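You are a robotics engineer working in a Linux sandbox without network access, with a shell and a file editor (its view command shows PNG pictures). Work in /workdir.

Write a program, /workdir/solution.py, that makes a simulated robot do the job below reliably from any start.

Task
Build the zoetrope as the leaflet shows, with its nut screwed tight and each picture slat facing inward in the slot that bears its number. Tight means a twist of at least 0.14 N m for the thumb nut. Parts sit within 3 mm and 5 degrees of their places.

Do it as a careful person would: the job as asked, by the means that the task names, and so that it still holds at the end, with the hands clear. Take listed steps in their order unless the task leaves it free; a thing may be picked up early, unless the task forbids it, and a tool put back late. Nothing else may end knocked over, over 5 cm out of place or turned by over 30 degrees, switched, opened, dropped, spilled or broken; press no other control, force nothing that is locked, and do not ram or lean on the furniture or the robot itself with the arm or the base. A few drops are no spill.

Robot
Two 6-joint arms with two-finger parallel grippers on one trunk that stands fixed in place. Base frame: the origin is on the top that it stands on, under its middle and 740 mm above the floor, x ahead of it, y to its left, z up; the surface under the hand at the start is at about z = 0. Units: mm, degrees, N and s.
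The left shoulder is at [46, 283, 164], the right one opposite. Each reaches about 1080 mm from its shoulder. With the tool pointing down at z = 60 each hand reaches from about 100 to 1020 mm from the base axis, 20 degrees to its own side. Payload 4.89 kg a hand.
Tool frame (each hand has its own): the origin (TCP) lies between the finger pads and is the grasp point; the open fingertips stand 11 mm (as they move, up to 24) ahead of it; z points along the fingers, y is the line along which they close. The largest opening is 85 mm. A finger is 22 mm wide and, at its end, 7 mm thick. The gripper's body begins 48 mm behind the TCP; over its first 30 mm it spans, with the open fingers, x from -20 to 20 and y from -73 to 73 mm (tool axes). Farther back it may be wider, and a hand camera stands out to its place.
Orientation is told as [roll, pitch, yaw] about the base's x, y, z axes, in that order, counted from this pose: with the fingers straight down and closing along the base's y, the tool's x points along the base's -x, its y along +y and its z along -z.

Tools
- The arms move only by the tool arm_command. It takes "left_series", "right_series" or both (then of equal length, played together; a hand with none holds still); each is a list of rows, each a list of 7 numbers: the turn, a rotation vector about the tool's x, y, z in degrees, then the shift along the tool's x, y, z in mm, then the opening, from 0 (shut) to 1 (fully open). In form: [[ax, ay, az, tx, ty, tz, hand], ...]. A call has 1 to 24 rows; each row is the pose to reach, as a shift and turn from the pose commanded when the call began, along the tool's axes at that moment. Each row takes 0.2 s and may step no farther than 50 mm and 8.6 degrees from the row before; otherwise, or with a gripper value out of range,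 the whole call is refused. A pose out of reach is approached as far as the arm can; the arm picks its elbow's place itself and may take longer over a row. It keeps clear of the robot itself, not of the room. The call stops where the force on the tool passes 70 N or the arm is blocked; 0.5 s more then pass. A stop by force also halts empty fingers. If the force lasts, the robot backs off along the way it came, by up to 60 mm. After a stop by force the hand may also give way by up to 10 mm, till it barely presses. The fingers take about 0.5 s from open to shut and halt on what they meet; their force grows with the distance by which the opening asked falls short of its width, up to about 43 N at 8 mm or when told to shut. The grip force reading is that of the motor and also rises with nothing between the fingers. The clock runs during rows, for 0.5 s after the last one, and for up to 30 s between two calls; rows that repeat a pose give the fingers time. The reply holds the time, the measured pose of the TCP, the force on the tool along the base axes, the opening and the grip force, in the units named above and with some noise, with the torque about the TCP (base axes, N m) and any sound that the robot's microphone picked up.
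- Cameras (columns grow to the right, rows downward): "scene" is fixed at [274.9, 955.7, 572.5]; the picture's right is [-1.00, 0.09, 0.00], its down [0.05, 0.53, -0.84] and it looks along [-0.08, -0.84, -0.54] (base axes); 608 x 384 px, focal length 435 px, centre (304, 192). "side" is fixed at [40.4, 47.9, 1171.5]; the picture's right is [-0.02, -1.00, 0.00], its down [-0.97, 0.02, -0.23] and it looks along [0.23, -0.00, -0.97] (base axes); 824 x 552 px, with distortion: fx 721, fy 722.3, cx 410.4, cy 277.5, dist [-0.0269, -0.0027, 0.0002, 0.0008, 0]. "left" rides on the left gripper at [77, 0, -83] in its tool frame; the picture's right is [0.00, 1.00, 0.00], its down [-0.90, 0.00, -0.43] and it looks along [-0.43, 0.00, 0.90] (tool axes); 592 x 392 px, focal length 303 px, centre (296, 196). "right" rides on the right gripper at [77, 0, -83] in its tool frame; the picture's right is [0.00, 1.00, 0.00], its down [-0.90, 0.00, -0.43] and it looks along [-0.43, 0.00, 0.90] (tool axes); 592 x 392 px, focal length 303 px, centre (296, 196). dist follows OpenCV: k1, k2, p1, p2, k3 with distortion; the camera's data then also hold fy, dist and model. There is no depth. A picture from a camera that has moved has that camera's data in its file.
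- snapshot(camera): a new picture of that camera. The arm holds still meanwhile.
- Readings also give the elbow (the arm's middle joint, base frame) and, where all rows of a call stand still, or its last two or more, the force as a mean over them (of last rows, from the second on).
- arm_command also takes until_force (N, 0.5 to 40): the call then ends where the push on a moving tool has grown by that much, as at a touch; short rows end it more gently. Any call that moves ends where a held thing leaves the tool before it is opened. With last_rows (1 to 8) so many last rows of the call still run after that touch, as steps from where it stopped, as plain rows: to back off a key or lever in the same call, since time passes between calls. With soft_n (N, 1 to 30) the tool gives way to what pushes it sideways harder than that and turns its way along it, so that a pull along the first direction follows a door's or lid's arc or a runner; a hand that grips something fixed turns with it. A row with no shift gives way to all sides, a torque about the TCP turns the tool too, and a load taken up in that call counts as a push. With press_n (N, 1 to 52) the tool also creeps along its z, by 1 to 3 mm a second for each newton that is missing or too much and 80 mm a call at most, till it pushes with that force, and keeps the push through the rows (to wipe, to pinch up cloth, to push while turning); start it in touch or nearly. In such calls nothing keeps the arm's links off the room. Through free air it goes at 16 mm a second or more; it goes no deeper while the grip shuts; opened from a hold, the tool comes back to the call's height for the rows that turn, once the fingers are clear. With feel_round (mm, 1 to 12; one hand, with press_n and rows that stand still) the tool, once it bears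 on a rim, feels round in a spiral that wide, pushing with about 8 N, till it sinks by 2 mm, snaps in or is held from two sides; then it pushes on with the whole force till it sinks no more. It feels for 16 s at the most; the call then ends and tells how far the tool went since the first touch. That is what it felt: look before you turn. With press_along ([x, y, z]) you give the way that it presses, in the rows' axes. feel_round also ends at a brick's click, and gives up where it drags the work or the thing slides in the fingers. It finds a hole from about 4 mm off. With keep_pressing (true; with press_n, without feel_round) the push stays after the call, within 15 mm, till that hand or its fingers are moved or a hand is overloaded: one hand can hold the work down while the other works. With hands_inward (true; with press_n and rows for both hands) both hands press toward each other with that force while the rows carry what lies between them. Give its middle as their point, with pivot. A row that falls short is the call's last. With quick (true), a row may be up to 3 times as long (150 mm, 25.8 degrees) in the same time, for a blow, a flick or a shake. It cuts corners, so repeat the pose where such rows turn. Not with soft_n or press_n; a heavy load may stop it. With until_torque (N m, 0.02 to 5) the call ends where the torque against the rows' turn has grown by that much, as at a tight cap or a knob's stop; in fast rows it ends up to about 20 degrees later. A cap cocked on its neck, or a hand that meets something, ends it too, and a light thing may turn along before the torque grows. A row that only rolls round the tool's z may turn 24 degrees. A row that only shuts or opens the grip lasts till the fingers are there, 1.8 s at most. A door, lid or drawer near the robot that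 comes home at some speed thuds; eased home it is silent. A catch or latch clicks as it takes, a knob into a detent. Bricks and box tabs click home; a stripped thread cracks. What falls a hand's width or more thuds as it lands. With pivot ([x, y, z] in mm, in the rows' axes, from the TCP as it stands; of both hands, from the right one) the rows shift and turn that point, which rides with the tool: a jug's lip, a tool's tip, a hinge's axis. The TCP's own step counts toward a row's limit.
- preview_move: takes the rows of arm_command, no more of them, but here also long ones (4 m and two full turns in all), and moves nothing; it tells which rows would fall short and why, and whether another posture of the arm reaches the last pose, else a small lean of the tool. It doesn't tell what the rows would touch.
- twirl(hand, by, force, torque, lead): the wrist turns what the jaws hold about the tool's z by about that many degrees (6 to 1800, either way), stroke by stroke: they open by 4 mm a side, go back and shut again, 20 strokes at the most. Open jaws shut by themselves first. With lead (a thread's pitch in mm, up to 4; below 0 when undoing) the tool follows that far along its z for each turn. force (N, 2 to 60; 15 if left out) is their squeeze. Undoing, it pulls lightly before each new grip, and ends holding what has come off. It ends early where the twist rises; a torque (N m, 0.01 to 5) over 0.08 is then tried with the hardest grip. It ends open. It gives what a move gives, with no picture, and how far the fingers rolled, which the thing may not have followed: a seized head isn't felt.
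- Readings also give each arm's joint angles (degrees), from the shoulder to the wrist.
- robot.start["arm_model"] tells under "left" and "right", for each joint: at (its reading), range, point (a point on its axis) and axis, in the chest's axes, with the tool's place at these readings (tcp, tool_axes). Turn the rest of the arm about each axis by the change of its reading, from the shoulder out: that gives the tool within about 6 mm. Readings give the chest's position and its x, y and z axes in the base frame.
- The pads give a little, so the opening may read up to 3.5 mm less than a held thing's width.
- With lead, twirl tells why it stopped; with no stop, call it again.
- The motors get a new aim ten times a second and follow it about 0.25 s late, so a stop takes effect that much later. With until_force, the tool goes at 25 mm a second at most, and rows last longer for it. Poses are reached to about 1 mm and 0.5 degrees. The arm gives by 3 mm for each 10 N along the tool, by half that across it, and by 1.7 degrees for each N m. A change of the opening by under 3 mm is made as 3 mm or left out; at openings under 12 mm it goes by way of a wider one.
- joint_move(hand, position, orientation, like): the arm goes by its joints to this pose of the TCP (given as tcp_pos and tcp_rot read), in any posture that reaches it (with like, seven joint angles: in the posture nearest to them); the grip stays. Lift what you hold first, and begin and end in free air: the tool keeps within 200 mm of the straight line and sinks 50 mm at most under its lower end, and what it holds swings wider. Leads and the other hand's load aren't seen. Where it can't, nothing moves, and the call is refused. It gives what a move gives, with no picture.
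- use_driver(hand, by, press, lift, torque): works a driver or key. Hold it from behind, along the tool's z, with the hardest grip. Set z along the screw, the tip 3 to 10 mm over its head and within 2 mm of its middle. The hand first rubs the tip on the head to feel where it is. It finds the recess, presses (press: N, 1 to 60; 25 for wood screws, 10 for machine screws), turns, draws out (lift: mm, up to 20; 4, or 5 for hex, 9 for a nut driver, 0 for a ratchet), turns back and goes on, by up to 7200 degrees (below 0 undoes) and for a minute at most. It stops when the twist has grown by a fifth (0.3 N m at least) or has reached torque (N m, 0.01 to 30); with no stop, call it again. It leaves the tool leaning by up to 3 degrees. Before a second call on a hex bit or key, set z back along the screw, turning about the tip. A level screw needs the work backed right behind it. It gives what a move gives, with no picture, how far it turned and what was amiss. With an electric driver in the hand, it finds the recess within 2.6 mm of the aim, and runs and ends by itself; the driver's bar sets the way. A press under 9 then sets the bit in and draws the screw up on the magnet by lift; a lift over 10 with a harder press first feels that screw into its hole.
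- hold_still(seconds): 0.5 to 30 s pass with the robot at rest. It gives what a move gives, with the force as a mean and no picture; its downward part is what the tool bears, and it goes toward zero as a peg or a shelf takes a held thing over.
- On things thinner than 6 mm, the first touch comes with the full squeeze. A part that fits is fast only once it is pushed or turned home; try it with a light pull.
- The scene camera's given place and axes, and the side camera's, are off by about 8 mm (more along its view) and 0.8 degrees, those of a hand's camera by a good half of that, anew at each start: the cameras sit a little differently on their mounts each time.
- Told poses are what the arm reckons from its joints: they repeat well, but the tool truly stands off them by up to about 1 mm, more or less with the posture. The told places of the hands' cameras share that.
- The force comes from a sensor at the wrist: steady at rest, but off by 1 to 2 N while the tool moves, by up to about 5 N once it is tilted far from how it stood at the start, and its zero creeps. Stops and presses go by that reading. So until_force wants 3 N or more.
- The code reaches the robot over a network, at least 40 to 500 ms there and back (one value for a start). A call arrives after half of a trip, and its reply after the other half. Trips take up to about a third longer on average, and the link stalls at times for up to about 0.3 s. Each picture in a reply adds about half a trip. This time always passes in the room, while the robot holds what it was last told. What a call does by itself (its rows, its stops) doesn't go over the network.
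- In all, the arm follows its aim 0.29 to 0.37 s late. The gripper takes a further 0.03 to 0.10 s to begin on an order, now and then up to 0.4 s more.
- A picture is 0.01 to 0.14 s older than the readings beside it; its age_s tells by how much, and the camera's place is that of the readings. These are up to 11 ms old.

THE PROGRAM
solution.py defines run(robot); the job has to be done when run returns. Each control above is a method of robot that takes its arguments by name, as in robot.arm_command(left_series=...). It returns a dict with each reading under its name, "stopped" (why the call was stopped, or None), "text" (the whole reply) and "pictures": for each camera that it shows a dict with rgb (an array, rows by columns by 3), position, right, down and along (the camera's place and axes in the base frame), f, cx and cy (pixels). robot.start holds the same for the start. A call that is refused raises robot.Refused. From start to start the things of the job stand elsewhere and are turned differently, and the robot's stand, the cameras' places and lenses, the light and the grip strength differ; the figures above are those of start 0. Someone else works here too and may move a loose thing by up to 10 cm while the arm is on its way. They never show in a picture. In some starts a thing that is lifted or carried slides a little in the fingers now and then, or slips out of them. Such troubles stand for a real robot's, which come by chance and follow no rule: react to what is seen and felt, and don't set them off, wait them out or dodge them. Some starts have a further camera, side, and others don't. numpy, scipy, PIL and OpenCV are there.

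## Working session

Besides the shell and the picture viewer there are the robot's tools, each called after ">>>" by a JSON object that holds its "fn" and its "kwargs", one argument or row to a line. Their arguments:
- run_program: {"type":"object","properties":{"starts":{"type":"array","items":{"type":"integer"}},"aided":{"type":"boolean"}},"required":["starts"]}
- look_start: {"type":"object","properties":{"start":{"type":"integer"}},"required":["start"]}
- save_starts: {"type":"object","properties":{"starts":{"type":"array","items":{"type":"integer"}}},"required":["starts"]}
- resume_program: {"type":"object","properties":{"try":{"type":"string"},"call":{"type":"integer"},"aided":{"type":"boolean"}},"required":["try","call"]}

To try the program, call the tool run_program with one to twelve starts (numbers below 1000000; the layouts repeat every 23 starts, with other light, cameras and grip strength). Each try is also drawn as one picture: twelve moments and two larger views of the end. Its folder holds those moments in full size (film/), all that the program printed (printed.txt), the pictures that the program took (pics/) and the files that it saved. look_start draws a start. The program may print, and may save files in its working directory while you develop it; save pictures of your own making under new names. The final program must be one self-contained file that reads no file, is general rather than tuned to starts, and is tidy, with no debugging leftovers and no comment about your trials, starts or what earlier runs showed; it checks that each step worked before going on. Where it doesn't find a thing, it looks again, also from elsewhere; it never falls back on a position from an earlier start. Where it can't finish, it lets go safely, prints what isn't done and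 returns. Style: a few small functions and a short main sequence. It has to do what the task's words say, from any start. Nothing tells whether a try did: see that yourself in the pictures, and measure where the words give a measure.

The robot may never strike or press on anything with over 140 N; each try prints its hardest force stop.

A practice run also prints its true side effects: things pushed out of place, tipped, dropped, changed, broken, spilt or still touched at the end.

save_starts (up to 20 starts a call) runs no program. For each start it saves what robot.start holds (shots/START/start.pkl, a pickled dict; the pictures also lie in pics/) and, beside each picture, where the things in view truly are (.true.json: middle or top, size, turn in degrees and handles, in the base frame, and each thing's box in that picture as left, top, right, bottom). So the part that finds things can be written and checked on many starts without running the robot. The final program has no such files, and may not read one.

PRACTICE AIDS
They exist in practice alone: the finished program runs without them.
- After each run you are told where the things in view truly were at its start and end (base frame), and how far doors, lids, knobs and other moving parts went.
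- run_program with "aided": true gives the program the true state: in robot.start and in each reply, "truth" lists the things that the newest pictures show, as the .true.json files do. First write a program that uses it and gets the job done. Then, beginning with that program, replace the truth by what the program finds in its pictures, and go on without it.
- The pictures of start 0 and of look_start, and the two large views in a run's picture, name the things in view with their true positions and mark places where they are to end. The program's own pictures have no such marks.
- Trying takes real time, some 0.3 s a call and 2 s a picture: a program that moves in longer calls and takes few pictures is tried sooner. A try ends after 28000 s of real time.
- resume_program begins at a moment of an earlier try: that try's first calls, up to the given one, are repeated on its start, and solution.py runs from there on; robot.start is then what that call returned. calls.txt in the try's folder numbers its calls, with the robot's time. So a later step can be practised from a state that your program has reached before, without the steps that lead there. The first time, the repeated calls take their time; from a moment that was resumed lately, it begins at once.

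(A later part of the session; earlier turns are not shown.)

```bash
cd /workdir; cp solution.py final_v75.py; cp -r src src_v75; cat src/p5_bench.py; cat src/p4_hand.py
```

```text
# ---------------------------------------------------------------- the bench: where things are, and how to get there

Grip = namedtuple("Grip", "least most opening")  # the fingers' gap when they hold it, and when they pass it
GRIPS = {"collar": Grip(11.5, 40, 52), "nut": Grip(11.5, 36, 44), "drum": Grip(25, 30, 48), "hoop": Grip(14, 19, 40),
         "slat": Grip(1.5, 6.5, 20), "stray": Grip(33, 38, 47)}
ROUGH = dict(EDGES, foot=EDGES["foot"][::3], drum=DRUM_OUTLINE, hoop=EDGES["hoop"][::2])
LOOKOUTS = {"left": [(420, 300, 380, 0, 25), (330, 90, 330, 0, 25), (360, 330, 350, -70, 20), (300, 60, 300, -150, 10)],
            "right": [(420, -170, 380, 0, 25), (330, 50, 330, 0, 25), (360, -280, 350, 70, 20), (300, 0, 300, 150, 10)]}


class Bench:
    def __init__(self, robot):
        self.robot = robot
        readings, self.slips = dict(robot.start), {}
        self.hands = self.left, self.right = [Hand(robot, side, readings, self.slips) for side in ("left", "right")]
        self.things = {}  # name: frame; of a thing in a hand, where it was taken from
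        self.built = []  # the parts that are put together
        self.missing = None  # the slat that is not in its rack

    def put(self, name, matrix):
        """Notes where a thing is; what is built moves as one."""
        if name in self.built:
            shift = matrix @ inv(self.things[name])
            self.things.update({part: shift @ self.things[part] for part in self.built})
        self.things[name] = matrix

    def holder(self, name):
        return next((hand for hand in self.hands if hand.load == name), None)

    def standing(self, ignore=()):
        return [(kind_of(name), matrix) for name, matrix in self.things.items()
                if name not in (*ignore, self.missing) and not self.holder(name)]

    def other(self, hand):
        return self.right if hand is self.left else self.left

    def surfaces(self, ignore=()):
        return np.vstack([[9999, 0, 0]] + [carry(matrix, SURFACE[kind]) for kind, matrix in self.standing(ignore)])

    def fixtures(self):
        """What else to keep clear of. The leaflet's side begins beyond the foot, and beyond a stray."""
        free = max(carry(self.things.get(name, np.eye(4)), SURFACE[name])[:, 0].max() for name in ("foot", "stray"))
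        return np.vstack([FIXTURES, LEAFLET_SIDE + [max(free - LEAFLET_SIDE[0, 0], 0), 0, 0]])

    def clearance(self, hand, poses, gap=None, ignore=(), lifts=(0,)):
        """The least room that the hand, its load and the arm's shoulder have at these poses, raised by each lift."""
        things = self.surfaces(ignore)
        everything = np.vstack([things, self.fixtures()])
        least = np.inf
        for pose in (raised(pose, lift) for pose in poses for lift in lifts):
            body, shoulder = hand.solids(pose, hand.width() if gap is None else gap)
            body += placed(tool_frame(pose) @ hand.grip, SOLID[kind_of(hand.load)]) if hand.load else []
            near = np.vstack([[9999, 0, 0], everything[norm(everything - pose[:3], axis=1) < 260]])
            least = min(least, distance(shoulder[0], things), *(distance(solid, near) for solid in body))
        return least

    def crossing(self, hand, target, floor, upright):
        """Up, across and down: the lowest way with room to spare, or at least as much as it begins with; else None."""
        start, best = hand.pose(), None
        for height in floor + np.arange(0, 300, 25):
            up, over = (raised(pose, height - pose[2]) for pose in (start, target))
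            way = [up, *(np.r_[pose[:4], 0, 0] for pose in (up, over) if upright), over]
            room = self.clearance(hand, waypoints(up, way, 20, 15))
            if best is None or room > best[0] + 3:
                best = room, [start, *way, target]
            if room > 22 or height > 330:
                break
        room, way = best
        if room > 3 or room > self.clearance(hand, way[1:2]) - 1:
            return [pose for before, pose in zip(way, way[1:-1])
                    if min(norm(pose - before), norm(pose - target)) > 1] + [target]

    def route(self, hand, target):
        """A way that the arm can go, or None. If need be the hand crosses upright, or below its target."""
        for floor, upright in product((max(hand.pose()[2], target[2]), hand.pose()[2]), (False, True)):
            way = self.crossing(hand, target, floor, upright)
            if way and hand.reaches(way):
                return way

    def go(self, hand, target):
        way = self.route(hand, target)
        if way is None:
            raise Trouble(f"there is no clear way for the {hand.side} hand")
        for pose in way:  # leg by leg: an arm that has fallen short of one must not go on with the next
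            hand.move(pose)

    def park(self, hand):
        if norm(hand.pose()[:3] - hand.rest[:3]) > 10:
            self.go(hand, np.r_[hand.rest[:4], hand.pose()[4:] if hand.load else (0, 0)])

    def make_way(self, hand):
        if self.other(hand).load != "stray":
            self.park(self.other(hand))

    def travel(self, hand, target):
        self.make_way(hand)
        self.go(hand, target)

    def choose(self, options, room, what):
        """The cheapest of (cost, hand, poses, ...) that has room and is in reach; tight ones count as dearer."""
        queue = [(option[0], k, None, option) for k, option in enumerate(options)
                 if all(option[1].twist(pose) < 166 for pose in option[2])]
        heapq.heapify(queue)
        while queue:
            cost, k, space, option = heapq.heappop(queue)
            hand, poses = option[1:3]
            if space is None:
                space = room(hand, poses)
                if space > 2:
                    heapq.heappush(queue, (cost + 3 * max(0, 12 - space), k, space, option))
                continue
            self.make_way(hand)
            if hand.reaches([raised(poses[0], 100), *poses, raised(poses[-1], 100)]) and self.route(hand, poses[0]):
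                note("chose", what, hand.side, poses[0], "cost", cost, "room", space)
                return option[1:]
            note("unreachable", hand.side, poses)
        raise Trouble(f"there is no way to {what}")

    def look(self, hand):
        picture = self.robot.snapshot(camera=hand.side)["pictures"][hand.side]
        slats = [placed(matrix, SOLID[kind])[0] for kind, matrix in self.standing() if kind == "slat"]
        return View(hand, picture, slats)

    def look_from(self, hand, poses):
        """A picture from the first of these poses that will do."""
        options = [(5 * k, hand, [hand.pose_for(tool_frame(pose))]) for k, pose in enumerate(poses)]
        _, (pose,) = self.choose(options, self.clearance, "get a view")
        self.travel(hand, pose)
        return self.look(hand)

    def measure(self, view, name, span=40):
        """Updates a thing's frame from a picture, if it shows near where it was; tells whether it did."""
        kind, found = kind_of(name), self.things[name]
        if kind == "slat":
            found, support = fit([view.unscreened()], slat_edges(name), found, [5, 5, 0, 0, 0, 0])
        else:
            found = search(view, ROUGH[kind], found, (span, span), 3)[1]
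            found = search(view, ROUGH[kind], found, (3, 3), 1)[1]
            if kind == "drum":
                found = number_drum(view, search(view, EDGES[kind], found, (2, 2), 2, range(-14, 16, 2))[1])
            freedom = [20, 20, 0 if view.hand.calibrated else 10, 10 * (kind == "drum"), 0, 0]
            found, support = fit([view], EDGES[kind], found, freedom, 6 if view.hand.calibrated else 20)
            found[2, 3] = self.things[name][2, 3]
        note("measure", name, view.hand.side, found, "support", support, "moved", apart(found, self.things[name]))
        if support > .4:
            self.put(name, found)
        return support > .4

    def spot(self, view, name):
        """Looks for a thing all over the table in one picture; tells whether it is there."""
        kind, built = kind_of(name), name in self.built
        taken = [(matrix, SOLID[other][0]) for other, matrix in self.standing(self.built if built else [name])
                 if other in ("drum", "rack", "foot")]

        def allowed(points):
            free = (norm(points[:, :2], axis=1) > 55) & (np.abs(points[:, 1]) < 680)  # not on the camera mast
            for matrix, (_, half, radius) in taken:
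                local = np.abs(carry(inv(matrix), points)[:, :2])
                free &= norm(local, axis=1) > radius if radius else (local > half[:2]).any(1)
            return free & (np.sign(points[:, 1] - 85) == view.hand.sign if kind == "rack" else True)

        step = {"collar": 3, "nut": 4, "rack": 6}.get(kind, 5)
        middle = frame(240, view.eye()[1], self.things[name][2, 3] if built else 0)
        yaws = range(-20, 21, 5) if kind == "rack" else (0,)
        score, found = search(view, ROUGH[kind], middle, (300, 420), step, yaws, allowed)
        note("spot", name, view.hand.side, found, score)
        if score > {"collar": .72, "nut": .8}.get(kind, .6):
            self.put(name, found)
            return True
        return False

    def find(self, name, hands):
        """Looks for a thing from one lookout after another."""
        if kind_of(name) == "slat":
            self.missing = name
            raise Trouble(f"slat {name} is not in its rack")
        for poses in zip(*(LOOKOUTS[hand.side] for hand in hands)):
            for hand, pose in zip(hands, poses):
                if self.spot(self.look_from(hand, [np.r_[pose, 0]]), name):
                    return
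        raise Trouble(f"the {name} is nowhere to be seen")

    def nearest_hands(self, name, loads=()):
        """The hands that are free or hold one of these loads, the one on the thing's side first."""
        side = self.things[name][1, 3] - 40
        return sorted((hand for hand in self.hands if hand.load in (None, *loads)), key=lambda hand: -hand.sign * side)

    def inspect(self, hand, name, viewpoints):
        """Measures a thing from close by, searching for it if it is no longer there; returns the picture."""
        for _ in range(3):
            before = self.things[name]
            view = self.look_from(hand, viewpoints(before))
            if not self.measure(view, name):
                self.find(name, sorted(self.nearest_hands(name, ["nut"]), key=lambda other: other is not hand))
            elif apart(before, self.things[name]) < 25:
                return view
        raise Trouble(f"the {name} can't be made out")


# ---------------------------------------------------------------- moving

def waypoints(start, poses, step, turn):
    """Poses along straight lines, no more than step (mm) and turn (degrees) apart."""
    path = []
    for pose in poses:
        change = pose - start
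        count = int(max(1, np.ceil(norm(change[:3]) / step), np.ceil(np.abs(change[3:]).sum() / turn)))
        path += [start + change * (k + 1) / count for k in range(count)]
        start = pose
    return path


class Hand:
    """One arm with its gripper and camera. Both hands share the newest readings, and where each load slipped."""

    def __init__(self, robot, side, readings, slips):
        self.robot, self.side, self.readings, self.slips = robot, side, readings, slips
        self.sign = 1 if side == "left" else -1
        self.base = np.array([60, 420 * self.sign, 164])
        self.rest = np.array([520, 350, 380, 0, 0, 0] if side == "left" else [450, -300, 380, 0, 0, 0], float)
        self.mount, self.calibrated = np.eye(4), False  # how the camera sits off its usual place
        self.gap = 85  # the opening asked for
        self.load = self.grip = None  # what it holds, and that thing's frame in the tool's

    def read(self, name):
        return self.readings[f"{self.side}_{name}"]

    def pose(self):
        """The measured pose; its yaw counts whole turns as the last joint does."""
        roll, pitch, yaw = self.read("tcp_rot")
        joints = self.read("joint angles")
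        turned_to = self.sign * (joints[6] - joints[0])
        return np.array([*self.read("tcp_pos"), turned_to + wrap(yaw - turned_to), pitch, roll])

    def tool(self):
        return tool_frame(self.pose())

    def wrist(self, tool):
        """Where the wrist is from the arm's base, seen from above, with the tool in that frame."""
        return (carry(tool, np.array([0, 0, -242])) - self.base)[:2]

    def heading(self, tool):
        """Where the arm then points."""
        x, y = self.wrist(tool)
        return np.degrees(np.arctan2(y, x) + self.sign * np.arcsin(127 / max(np.hypot(x, y), 127)))

    def pose_for(self, tool):
        """The pose of a tool frame, with the yaw that the last joint can take."""
        yaw, pitch, roll = Rotation.from_matrix((tool @ DOWN)[:3, :3]).as_euler("ZYX", degrees=True)
        heading = self.heading(tool)
        return np.array([*tool[:3, 3], heading + wrap(yaw - heading), pitch, roll])

    def twist(self, pose):
        return abs(pose[3] - self.heading(tool_frame(pose)))

    def width(self):
        """The widest that the fingers will stand on the next move."""
        return max(self.gap, self.read("finger_gap"))

    def solids(self, pose, gap):
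        tool = tool_frame(pose)
        shoulder = frame(*self.base, self.heading(tool) - 90 * self.sign, 90)
        return placed(tool, fingers(gap) + HAND_BODY), placed(shoulder, [SHOULDER])

    def rows(self, origin, path):
        rows = [np.zeros(7)]
        for pose in path:
            step = inv(tool_frame(origin)) @ tool_frame(pose)
            turn = Rotation.from_matrix(step[:3, :3]).as_rotvec(degrees=True)
            if norm(turn - rows[-1][:3]) > 180:  # the same turn, counted on past half a turn
                turn -= 360 * turn / norm(turn)
            rows.append(np.r_[turn, step[:3, 3], self.gap / 85])
        return {f"{self.side}_series": [row.tolist() for row in rows[1:]]}

    def call(self, control, **arguments):
        reply = getattr(self.robot, control)(**arguments)
        self.readings.update(reply)
        return reply["stopped"]

    def reaches(self, poses):
        rows = self.rows(self.pose(), waypoints(self.pose(), poses, 400, 80))
        return "every row is in reach" in self.robot.preview_move(**rows)["text"]

    def move(self, *poses, step=45):
        """Through free air, a step (mm) to a row; anything else is trouble."""
        origin = self.pose()
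        path = waypoints(origin, poses, step, 8.4)
        for part in (path[first:first + 20] for first in range(0, len(path), 20)):
            stopped = self.call("arm_command", **self.rows(origin, part))
            origin = part[-1]
            self.check_load()
            if stopped:
                raise Trouble(f"the {self.side} arm stopped: {stopped}")
        if np.abs(self.pose() - poses[-1]).max() > 5:
            raise Trouble(f"the {self.side} arm fell short of its aim")

    def feel(self, pose, force, step=10):
        """Slowly toward a pose; True if it touched something on the way."""
        path = waypoints(self.pose(), [pose], step, 4)
        stopped = self.call("arm_command", **self.rows(self.pose(), path), until_force=force)
        note("feel", self.side, self.pose() - pose, self.read("ft_force"), stopped)
        self.check_load()
        return bool(stopped)

    def stay(self, **manner):
        return self.call("arm_command", **self.rows(self.pose(), [self.pose()] * 3), **manner)

    def set_gap(self, gap):
        self.gap = gap
        self.stay()

    def release(self, gap):
        self.load = self.grip = None
        self.set_gap(gap)

    def holds(self, name):
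        return GRIPS[kind_of(name)].least < self.read("finger_gap") < GRIPS[kind_of(name)].most

    def check_load(self):
        if self.load and not self.holds(self.load):
            name, self.load = self.load, None
            self.slips[name] = self.tool()
            raise Trouble(f"the {kind_of(name)} slipped out of the fingers")
```

```bash
cd /workdir; sed -n 1,470p src/p6_job.py
```

```text
# ---------------------------------------------------------------- getting to know the cameras and the parts

TABLE_MIDDLE = np.array([330, 85])


def above(height, yaw, aside=0):
    """Viewpoints over a thing: about that yaw first, then others, then ones nearer to the table's middle."""
    def viewpoint(place, turn):
        return np.r_[carry(frame(*place, height, yaw + turn), np.array([0, aside, 0])), yaw + turn, 0, 0]

    return lambda thing: [viewpoint((1 - pull) * thing[:2, 3] + pull * TABLE_MIDDLE, turn)
                          for pull in (0, .25) for turn in (0, 25, -25, 60, -60, 120, -120)]


def look_round(bench, place, height):
    """Three pictures of a place, from all round it."""
    hand = bench.left if place[1, 3] > bench.things["foot"][1, 3] else bench.right
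    return [bench.look_from(hand, above(height, hand.heading(place @ DOWN) + turn)(place)) for turn in (-110, 0, 110)]


def calibrate(bench, hand, name, height):
    """Finds how the hand's camera sits, by seeing one thing from all round and from two heights."""
    for _ in range(3):
        middle = hand.heading(bench.things[name] @ frame(z=height) @ DOWN)
        views, places = [], []
        for turn, lift, aside in ((-110, 0, 0), (0, 0, 0), (110, 0, 0), (55, 130, -110), (-55, 130, 110)):
            views.append(bench.inspect(hand, name, above(height + lift, middle + turn, aside)))
            places.append(bench.things[name])
        start = places[1].copy()
        start[:3, 3] = np.mean([place[:3, 3] for place in places[:3]], 0)
        found, support = fit(views, EDGES[name], start, ON_TABLE * [1, 1, 1, name == "drum", 1, 1], 20, tune=True)
        each = [fit([view], EDGES[name], found, [5, 5, 0, 0, 0, 0])[0] for view in views]
        note("calibrate", hand.side, name, found, hand.mount, support, [apart(place, found) for place in each])
        if support > .6 and max(apart(place, found) for place in each) < 1.5:
            hand.calibrated = True
            return bench.put(name, found)
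    raise Trouble(f"the {hand.side} camera's views of the {name} don't agree")


def read_rack(bench, hand):
    """The frame and band colour of each slat in the hand's rack."""
    name = f"{hand.side} rack"
    rack, yaw = bench.things[name], yaw_of(bench.things[name])
    lookouts = [[np.r_[carry(rack, np.array([x, -hand.sign * y, 165])), yaw, 0, 0] for y in ys]
                for x, ys in ((-95, (25, 50, 0)), (5, (0, 10)))]
    views = [bench.look_from(hand, poses).unscreened() for poses in lookouts]
    rack = search(views[0], RACK_FRONT, rack, (30, 10), 2, (-3, -1.5, 0, 1.5, 3))[1]
    rack, support = fit(views, RACK_FRONT, rack, ON_TABLE)
    slats = [rack @ place for place in RACK_SLOTS]
    colours = [band_colour([views[k > 1]], slat) for k, slat in enumerate(slats)]
    note("rack", rack, support)
    if support < .3 or not all(colour.any() for colour in colours):
        raise Trouble(f"the slats in the {name} can't be read")
    bench.put(name, rack)
    return list(zip(slats, colours))


def survey(bench):
    bench.things.clear()
    for hand in bench.hands:
        hand.move(np.r_[hand.pose()[:2], 380, hand.pose()[3:]])
    for hand, parts in ((bench.right, ["hoop"]), (bench.left, ["drum", "foot", "collar", "nut"])):
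        view, rack = bench.look_from(hand, [np.r_[LOOKOUTS[hand.side][0], 0]]), f"{hand.side} rack"
        for name in (rack, *parts):
            if not bench.spot(view, name):
                bench.find(name, [hand] if name == rack else bench.hands)
        for number, place in enumerate(RACK_SLOTS, 4 - 3 * hand.sign):  # any numbers will do until they are read
            bench.put(number, bench.things[rack] @ place)
    slats = []
    for hand in bench.hands:
        calibrate(bench, hand, "foot", 150)
        slats += read_rack(bench, hand)
    costs = np.array([unlikeness(colour) for _, colour in slats])
    for k, index in zip(*linear_sum_assignment(costs)):
        if costs[k, index] > .6:
            raise Trouble("a slat's colour fits no number")
        bench.put(int(index) + 1, slats[k][0])
    bench.built.append("foot")


# ---------------------------------------------------------------- picking up

def grasps(name):
    """(cost, the tool's frame in the thing's) for the ways to take hold of it."""
    def tool(z, pitch=0, back=0):
        return frame(z=z, pitch=pitch) @ frame(z=back) @ DOWN

    kind, turns = kind_of(name), range(0, 360, 15)
    if kind == "slat":
        return [(abs(pitch), frame(yaw=yaw) @ frame(z=72) @ tool(0, pitch, 15))
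                for yaw in (90, -90) for pitch in (0, 10, 20, -10, 30)]
    if kind == "stray":
        return [(pitch + abs(x) + 50 * (abs(x) > 12),
                 frame(x, yaw=yaw) @ tool(11 * np.sin(np.radians(pitch)) - 2.5, pitch, finger_tip(47)))
                for x in range(-36, 37, 12) for yaw in (0, 180) for pitch in (0, 15, 30)]
    if kind == "drum":
        return [(abs(pitch - 30) / 2, frame(yaw=yaw) @ frame(pitch / 6) @ tool(z, pitch))
                for yaw in turns for pitch, z in ((15, 33), (25, 33), (35, 33), (45, 32))]
    if kind == "hoop":
        return [(0, frame(yaw=yaw) @ frame(88.5, yaw=side) @ tool(25.5)) for yaw in turns for side in (90, -90)]
    return [(3 * abs(pitch), frame(yaw=yaw) @ frame(pitch / 3.5) @ tool(27 if pitch else 24.5, pitch))
            for yaw in turns for pitch in (0, 15, -15, 30, -30)]


def room_to_grasp(bench, name, hand, poses):
    lifts = (9 if name == "stray" else 0, 15, 35, 60, 100)  # the fingertips touch what a stray lies on
    room = bench.clearance(hand, poses, GRIPS[kind_of(name)].opening, [name], lifts)
    return min(room, bench.clearance(hand, poses, 0, [name])) if kind_of(name) == "slat" else room


def plan_grasp(bench, name, hands, *places, ways=None):
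    """The hand and the grasp that serve for a thing at each of these places."""
    options = []
    for rank, hand in enumerate(hands):
        for cost, grasp in ways or grasps(name):
            poses = [hand.pose_for(place @ grasp) for place in places]
            options.append((cost + 40 * rank + hand.twist(poses[0]) / 15, hand, poses, grasp))
    hand, _, grasp = bench.choose(options, partial(room_to_grasp, bench, name), f"take the {kind_of(name)}")
    hand.gap = GRIPS[kind_of(name)].opening
    return hand, grasp


def viewpoints(hand, name, grasp):
    """From where to measure a thing that is about to be taken."""
    if kind_of(name) == "slat":
        return lambda slat: [hand.pose_for(slat @ frame(x, y, z) @ DOWN)
                             for x, z in ((-10, 145), (5, 160), (20, 190)) for y in (0, -35, 35, -70, 70)]
    return lambda thing: [raised(hand.pose_for(thing @ grasp), lift) for lift in (90, 120, 160, 200)]


def reach_for(bench, hand, name, pose):
    """Brings the open fingers down on both sides of a thing."""
    bench.travel(hand, raised(pose, 50))
    hand.move(raised(pose, 38 if kind_of(name) == "slat" else 26))
    if hand.feel(pose, 8) and hand.pose()[2] > pose[2] + (5.5 if name == "stray" else 3):
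        raise Trouble(f"the fingers met something on their way to the {kind_of(name)}")


def close_on(hand, name, thing, grasp):
    hand.set_gap(27 if name == "stray" else 0)
    note("closed", name, hand.read("finger_gap"), hand.read("grasp_force"), hand.read("ft_force"))
    if not hand.holds(name):
        hand.release(GRIPS[kind_of(name)].opening)
        raise Trouble(f"the fingers missed the {kind_of(name)}")
    # The fingers centre the thing along their line; across it, it lies as it was found.
    hand.load, hand.grip = name, inv(grasp)
    hand.grip[[0, 2], 3] = (inv(hand.tool()) @ thing)[[0, 2], 3]


def pick_up(bench, hand, name, place, grasp):
    reach_for(bench, hand, name, hand.pose_for(place @ grasp))
    if name == "stray":
        hand.move(raised(hand.pose(), 2.2))  # the fingertips reach further as they shut
    note("before closing", hand.pose(), hand.read("ft_force"))
    close_on(hand, name, place, grasp)
    note("pic", bench.look(hand) and "closed")
    hand.move(raised(hand.pose(), 55))
    note("pic", bench.look(hand) and "lifted")
    return hand


def take(bench, name, hands=None, targets=()):
    """Picks a thing up, unless it is held already, and returns the hand that holds it."""
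    if bench.holder(name):
        return bench.holder(name)
    for _ in range(3):
        planned = bench.things[name]
        hand, grasp = plan_grasp(bench, name, hands or bench.nearest_hands(name), planned, *targets)
        bench.inspect(hand, name, viewpoints(hand, name, grasp))
        if apart(planned, bench.things[name]) < 8 and abs(wrap(yaw_of(planned) - yaw_of(bench.things[name]))) < 5:
            return pick_up(bench, hand, name, bench.things[name], grasp)
    raise Trouble(f"the {kind_of(name)} doesn't stay in its place")


def check_grip(hand, view):
    """Measures anew how the drum or the hoop lies in the fingers."""
    view = view.unscreened()
    freedom = [5, 5, 5, 5 * (hand.load == "drum"), 5, 5]
    found, support = fit([view], EDGES[hand.load], view.tool @ hand.grip, freedom, 14)
    note("grip", hand.load, hand.grip, "seen", inv(view.tool) @ found, support)
    if support > .35:
        hand.grip = inv(view.tool) @ found


# ---------------------------------------------------------------- putting in place

SPINDLE_TIP, COLLAR_SEAT, DRUM_SEAT, NUT_START, HOOP_SEAT, SLOT_DEPTH = 100, 50, 64, 98, 149, 14
ROUND_PROBES = [(0, 0)] + [radius * frame(yaw=yaw)[:2, 0]
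                           for radius, turn in ((1.6, 60), (3.2, 36)) for yaw in range(0, 360, turn)]
SLOT_PROBES = [(0, 0), (1.5, 0), (-1.5, 0), (0, 0), (0, 2), (0, -2), (1.5, 2), (-1.5, 2), (1.5, -2), (-1.5, -2)]


def on_spindle(bench, height):
    return frame(*bench.things["foot"][:2, 3], height)


def place_of(bench, number):
    return bench.things["drum"] @ slot(number)


def bring(bench, hand, target, lift, shun=()):
    """Carries a round part over its place, with the fingers away from some slats; returns how it is turned there."""
    turns = [frame(yaw=yaw) for yaw in range(0, 360, 15)]
    options = [(abs(pose[3] - hand.pose()[3]) / 10 + hand.twist(pose) / 20, hand, [pose], turn)
               for turn in turns for pose in [hand.pose_for(target @ turn @ inv(hand.grip))]
               if all(norm(pose[:2] - bench.things[number][:2, 3]) > 36 for number in shun)]
    room = partial(bench.clearance, gap=GRIPS[hand.load].opening, ignore=bench.built, lifts=(0, lift))
    _, (pose,), turn = bench.choose(options, room, f"put the {hand.load} on")
    bench.travel(hand, raised(pose, lift))
    return turn


def confirm(bench, hand, name):
    """Measures the foot or the drum from where the hand is, searching for it if it is gone; returns the picture."""
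    view = bench.look(hand)
    if not bench.measure(view, name, 9):
        looker = bench.nearest_hands(name, ["nut"])[0]
        bench.inspect(looker, name, above(280, 0))
        raise Trouble(f"the {name} was not where it had been")
    return view


def lower(hand, target, rim, probes, force):
    """Lowers the load into its place; where it stands on the rim, that far up, tries beside it."""
    sunk = max(rim - 12, 7)  # a load that has slid in the fingers meets both rim and seat early
    for x, y in probes:
        pose = hand.pose_for(target @ frame(x, y) @ inv(hand.grip))
        hand.move(raised(pose, max(rim + 3, hand.pose()[2] - pose[2] - 5)))
        hand.feel(pose, force)
        short = hand.pose()[2] - pose[2]
        if 5 < rim - short < sunk:
            hand.feel(raised(hand.pose(), -short), 3 * force)
            short = hand.pose()[2] - pose[2]
        note("lower", hand.load, (x, y), "short", short)
        if rim - short > sunk:
            return
        rim = max(rim, short)
        hand.move(raised(hand.pose(), rim - short + 4))
    raise Trouble(f"the {kind_of(hand.load)} won't go into its place")


def let_go(bench, hand, place, lift=45):
    name = hand.load
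    hand.release(GRIPS[kind_of(name)].opening)
    bench.put(name, place)
    hand.move(raised(hand.pose(), lift))


def build_in(bench, hand, place, lift=45):
    name = hand.load
    try:
        let_go(bench, hand, place, lift)
    finally:
        bench.built.append(name)


def tilted(hand, place, height, pitch):
    """The pose with the fingertips just past a point that high over the place."""
    return hand.pose_for(place @ frame(z=height, pitch=pitch) @ frame(z=finger_tip(30) - 2) @ DOWN)


def lower_to_table(bench, hand, lie=np.eye(4), tilts=()):
    """Brings the load down, lying so, where there is room for it and for the hand's tilts; returns its frame there."""
    wanted = -150 if hand.load == "nut" else 200 * hand.sign
    yaw = yaw_of(hand.tool() @ hand.grip) - hand.pose()[3]
    options = [(np.hypot(x - 300, y) / 10 + abs(turn) / 15, hand,
                [hand.pose_for(place @ inv(hand.grip)), *(tilted(hand, spot, 10, pitch) for pitch in tilts)], place)
               for x, y, turn in product(range(160, 490, 20), range(-300, 301, 20), (0, 90, -90, 180))
               for spot in [frame(x, wanted + y, 0, turn)] if norm(spot[:2, 3] - hand.base[:2]) > 310
               for place in [spot @ frame(yaw=yaw) @ lie]]
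    room = partial(bench.clearance, gap=max(GRIPS[kind_of(hand.load)].opening, 47), lifts=(0, 50))
    _, (pose, *_), place = bench.choose(options, lambda hand, poses: room(hand, poses) - 10, "put it down")
    bench.travel(hand, raised(pose, 25))
    hand.feel(pose, 5)
    return place


def lower_to_rack(bench, hand):
    """Brings a slat back into its slot, or at least down onto the rack; returns its frame there."""
    place = bench.things[hand.load]
    bench.travel(hand, raised(hand.pose_for(place @ inv(hand.grip)), 40))
    try:
        lower(hand, place, SLOT_DEPTH, SLOT_PROBES, 3)
    except Trouble:
        if not hand.load:
            raise
        hand.feel(raised(hand.pose(), -20), 3)
    return place


def set_down(bench, hand):
    let_go(bench, hand, (lower_to_rack if kind_of(hand.load) == "slat" else lower_to_table)(bench, hand))


# ---------------------------------------------------------------- a collar or nut that has fallen

def find_on_rim(bench, name):
    """Its frame if it stands on its rim: seen first from the lookouts, then from close by."""
    solids = [solid for kind, matrix in bench.standing([name]) for solid in placed(matrix, SOLID[kind])]
    views = [bench.look_from(hand, [np.r_[pose, 0]]) for hand in bench.hands for pose in LOOKOUTS[hand.side]]
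    patch = see_patch(views, name, solids)
    place = see_on_rim(look_round(bench, patch, 150), name, solids, patch)
    note("lump", patch, place)
    if place is None:
        raise Trouble(f"the {name} is nowhere to be seen")
    return place


def take_fallen(bench, name, hands):
    try:
        if not bench.holder(name):
            bench.find(name, hands)
        return take(bench, name, hands)
    except Trouble:
        place = find_on_rim(bench, name)
        square = [(cost + 30 * abs(grasp[0, 1]), grasp) for cost, grasp in grasps(name)
                  if abs(grasp[0, 1] * grasp[1, 1]) < .01]  # from any other grasp it would roll away
        hand, grasp = plan_grasp(bench, name, hands, place, ways=square)
        return pick_up(bench, hand, name, place, grasp)


def lean_down(bench, hand):
    """Lets it go while it leans on the table: it then sinks flat, even if it stood on its rim."""
    name, by_faces = hand.load, hand.read("finger_gap") < 23
    axis = frame(z=SOLID[name][0][2], yaw=hand.pose()[3] - yaw_of(hand.tool() @ hand.grip))
    tilt = frame(roll=38) if by_faces else frame(pitch=-48 if hand.pose()[4] > 5 else 48)
    place = lower_to_table(bench, hand, frame(z=-1) @ axis @ tilt @ inv(axis))
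    hand.move(raised(hand.pose(), 3 * by_faces))
    hand.release(hand.read("finger_gap") + 12)
    bench.put(name, frame(*place[:2, 3]))
    hand.move(hand.pose_for(hand.tool() @ frame(z=-60)))


def take_flat(bench, name, hands):
    """Picks the collar or the nut up; after a fall it is first laid flat."""
    if name in bench.slips:
        lean_down(bench, take_fallen(bench, name, hands))
        del bench.slips[name]
    return take(bench, name, hands)


# ---------------------------------------------------------------- a slat that has fallen over

def find_tipped(bench, number):
    """The slat's frame, if it has only tipped sideways, in or beside its slot."""
    home, hand = bench.things[number], bench.nearest_hands(number)[0]
    views = [bench.look_from(hand, above(height, yaw_of(home))(home @ frame(x, -hand.sign * y))).unscreened()
             for x, y, height in ((-10, 0, 150), (-40, 80, 190))]
    tipped, support = see_tipped(views, number, home)
    note("found stray", tipped @ frame(z=47.5), "tipped", support)
    return tipped if support > .6 else None


def take_by_top(bench, number, tipped):
    """Takes it in the usual way, if it stands steep and free enough for that."""
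    if tilt_of(tipped) > 45:
        return False
    try:
        hand, grasp = plan_grasp(bench, number, bench.nearest_hands(number), tipped, place_of(bench, number))
    except Trouble:
        return False
    pick_up(bench, hand, number, tipped, grasp)
    bench.missing = None
    return True


def lift_tipped(bench, number, tipped):
    """Picks it up by its faces, clear of a neighbour that it leans on."""
    hand, back = bench.nearest_hands(number)[0], frame(z=15) @ DOWN
    options = [(abs(z - 48) + abs(pitch), hand, [hand.pose_for(point @ frame(yaw=turn, pitch=pitch) @ back)])
               for z in range(8, 89, 8) for point in [frame(*carry(tipped, np.array([0, 0, z])), yaw_of(tipped))]
               for turn in (90, -90) for pitch in (0, 15, -15)]
    _, (pose,) = bench.choose(options, partial(room_to_grasp, bench, number), "lift the slat")
    hand.gap = GRIPS["slat"].opening
    pick_up(bench, hand, number, tipped, inv(tipped) @ tool_frame(pose))


def lay_flat(bench, hand):
    """Leans the lifted slat on the table, so that it sinks flat as the fingers leave it."""
    slat = hand.tool() @ hand.grip
    lie = frame(pitch=25) @ frame(yaw=-yaw_of(slat)) @ slat
    points = carry(lie, SURFACE["slat"])
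    bench.things["stray"] = lower_to_table(bench, hand, frame(*-points.mean(0)[:2], -points[:, 2].min()) @ lie)
    hand.release(60)
    hand.move(raised(hand.pose(), 55))


def find_stray(bench, number):
    """Looks where the slat slipped, where it was last seen and round its rack; tells whether it lies face up."""
    rack = bench.things["left rack" if bench.things[number][1, 3] > 85 else "right rack"]
    places = [bench.slips[name] for name in ("stray", number) if name in bench.slips]
    places += [bench.things.pop("stray", bench.things[number]), rack, frame(0, 170 * np.sign(rack[1, 3])) @ rack]
    for _ in range(6):
        place = places.pop(0)
        views = look_round(bench, frame(max(place[0, 3], 200), np.clip(place[1, 3], -340, 340)), 230)
        for view in views:
            view.hidden |= view.mask(placed(bench.things["drum"], SOLID["drum"]))
        support, stray, face_up = see_stray(views, number, place)
        note("found stray", stray, face_up, support)
        if support > .6 and norm((stray - place)[:2, 3]) < 80:
            roll = np.degrees(stray[2, 1])  # a slat is too narrow to show a small one
            bench.things["stray"] = stray @ frame(roll=-roll if abs(roll) < 7 else 0)
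            bench.slips.clear()
            return face_up
        if support > .6:
            places.insert(0, stray)
        if not places:
            break
    bench.missing = None
    raise Trouble(f"slat {number} is nowhere to be seen")


def room_to_pinch(bench, hand, stray):
    poses = [hand.pose_for(stray @ grasp) for cost, grasp in grasps("stray") if cost < 50]
    room = max((room_to_grasp(bench, "stray", hand, [pose]) for pose in poses if hand.twist(pose) < 166), default=0)
    return min(room, (norm(stray[:2, 3] - hand.base[:2]) - 180) / 7)  # the arm can't fold up further


def ways_out(bench, hand):
    """The shifts by which the stray can slide to where there is room to pinch it, each with that room."""
    stray, things = bench.things["stray"], np.vstack([bench.surfaces(["stray"]), bench.fixtures()])
    for reach, turn in product((30, 60, 90), range(0, 360, 30)):
        shift = reach * frame(yaw=turn)[:3, 0]
        rooms = [distance(placed(frame(*shift * k / 6) @ stray, [STRAY_SWEEP])[0], things) for k in range(7)]
        if min(rooms) > min(rooms[0], 2) - 1:
            yield shift, room_to_pinch(bench, hand, frame(*shift) @ stray)


def drag_out(bench):
    """Slides the stray out of a tight spot, under the tips of the shut fingers."""
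    hands, tops = bench.nearest_hands("stray"), carry(bench.things["stray"], grid((0, -28, 28), [0], [3]))
    starts = [(60 * rank + norm(top - tops[0]) / 2 + pitch / 2 + hand.twist(start) / 15, hand, start)
              for (rank, hand), top, yaw, pitch in product(enumerate(hands), tops, range(0, 360, 15), (0, 20, 40))
              for tips in [frame(*top, yaw, pitch) @ frame(-11 * (pitch > 0), 0, finger_tip(0))]
              for start in [hand.pose_for(tips @ DOWN)]]
    options = [(cost + norm(shift) / 3 + 10 * max(0, 8 - room), hand, [start, start + [*shift, 0, 0, 0]])
               for shift, room in ways_out(bench, hands[0]) if room > 5 for cost, hand, start in starts]
    hand, (start, end) = bench.choose(options, lambda hand, poses: bench.clearance(
        hand, [*poses, np.mean(poses, 0)], 0, ["stray"], (6, 40, 80)), "free the slat")
    hand.gap = 0
    reach_for(bench, hand, "stray", start)
    path = waypoints(hand.pose(), [hand.pose() + end - start], 6, 8)
    hand.call("arm_command", **hand.rows(hand.pose(), path), press_n=5, press_along=(-hand.tool()[2, :3]).tolist())
    note("dragged", end - start, hand.pose() - end, hand.read("ft_force"))
    bench.things["stray"] = frame(*(end - start)[:3]) @ bench.things["stray"]
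    hand.move(raised(hand.pose(), 55))


def room_to_receive(bench, taker, number, *places):
    """The room that the hand will have to take the slat at these places, with its arm not too folded."""
    ways = [[taker.pose_for(place @ grasp) for place in places] for cost, grasp in grasps(number) if cost == 0]
    return max((room_to_grasp(bench, number, taker, way) for way in ways
                if all(taker.twist(pose) < 166 and norm(taker.wrist(tool_frame(pose))) > 185 for pose in way)),
               default=0)


def offer(bench, giver, number, face_up):
    """Holds one end of the stray out to the other hand, well beside the drum.

    Returns the slat's frame and that hand's grasp, if this end is the top.
    """
    def places(pose):  # the picture of a slat that is face down is looked at from below
        slat = tool_frame(pose) @ giver.grip @ LYING @ frame(yaw=0 if face_up else 180)
        return slat @ frame(0 if face_up else -90, 0, 125), slat, place_of(bench, number)

    def room(hand, poses):
        own = bench.clearance(hand, poses)
        return min(own, room_to_receive(bench, taker, number, *places(poses[0]))) if own > 0 else own

    taker = bench.other(giver)
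```

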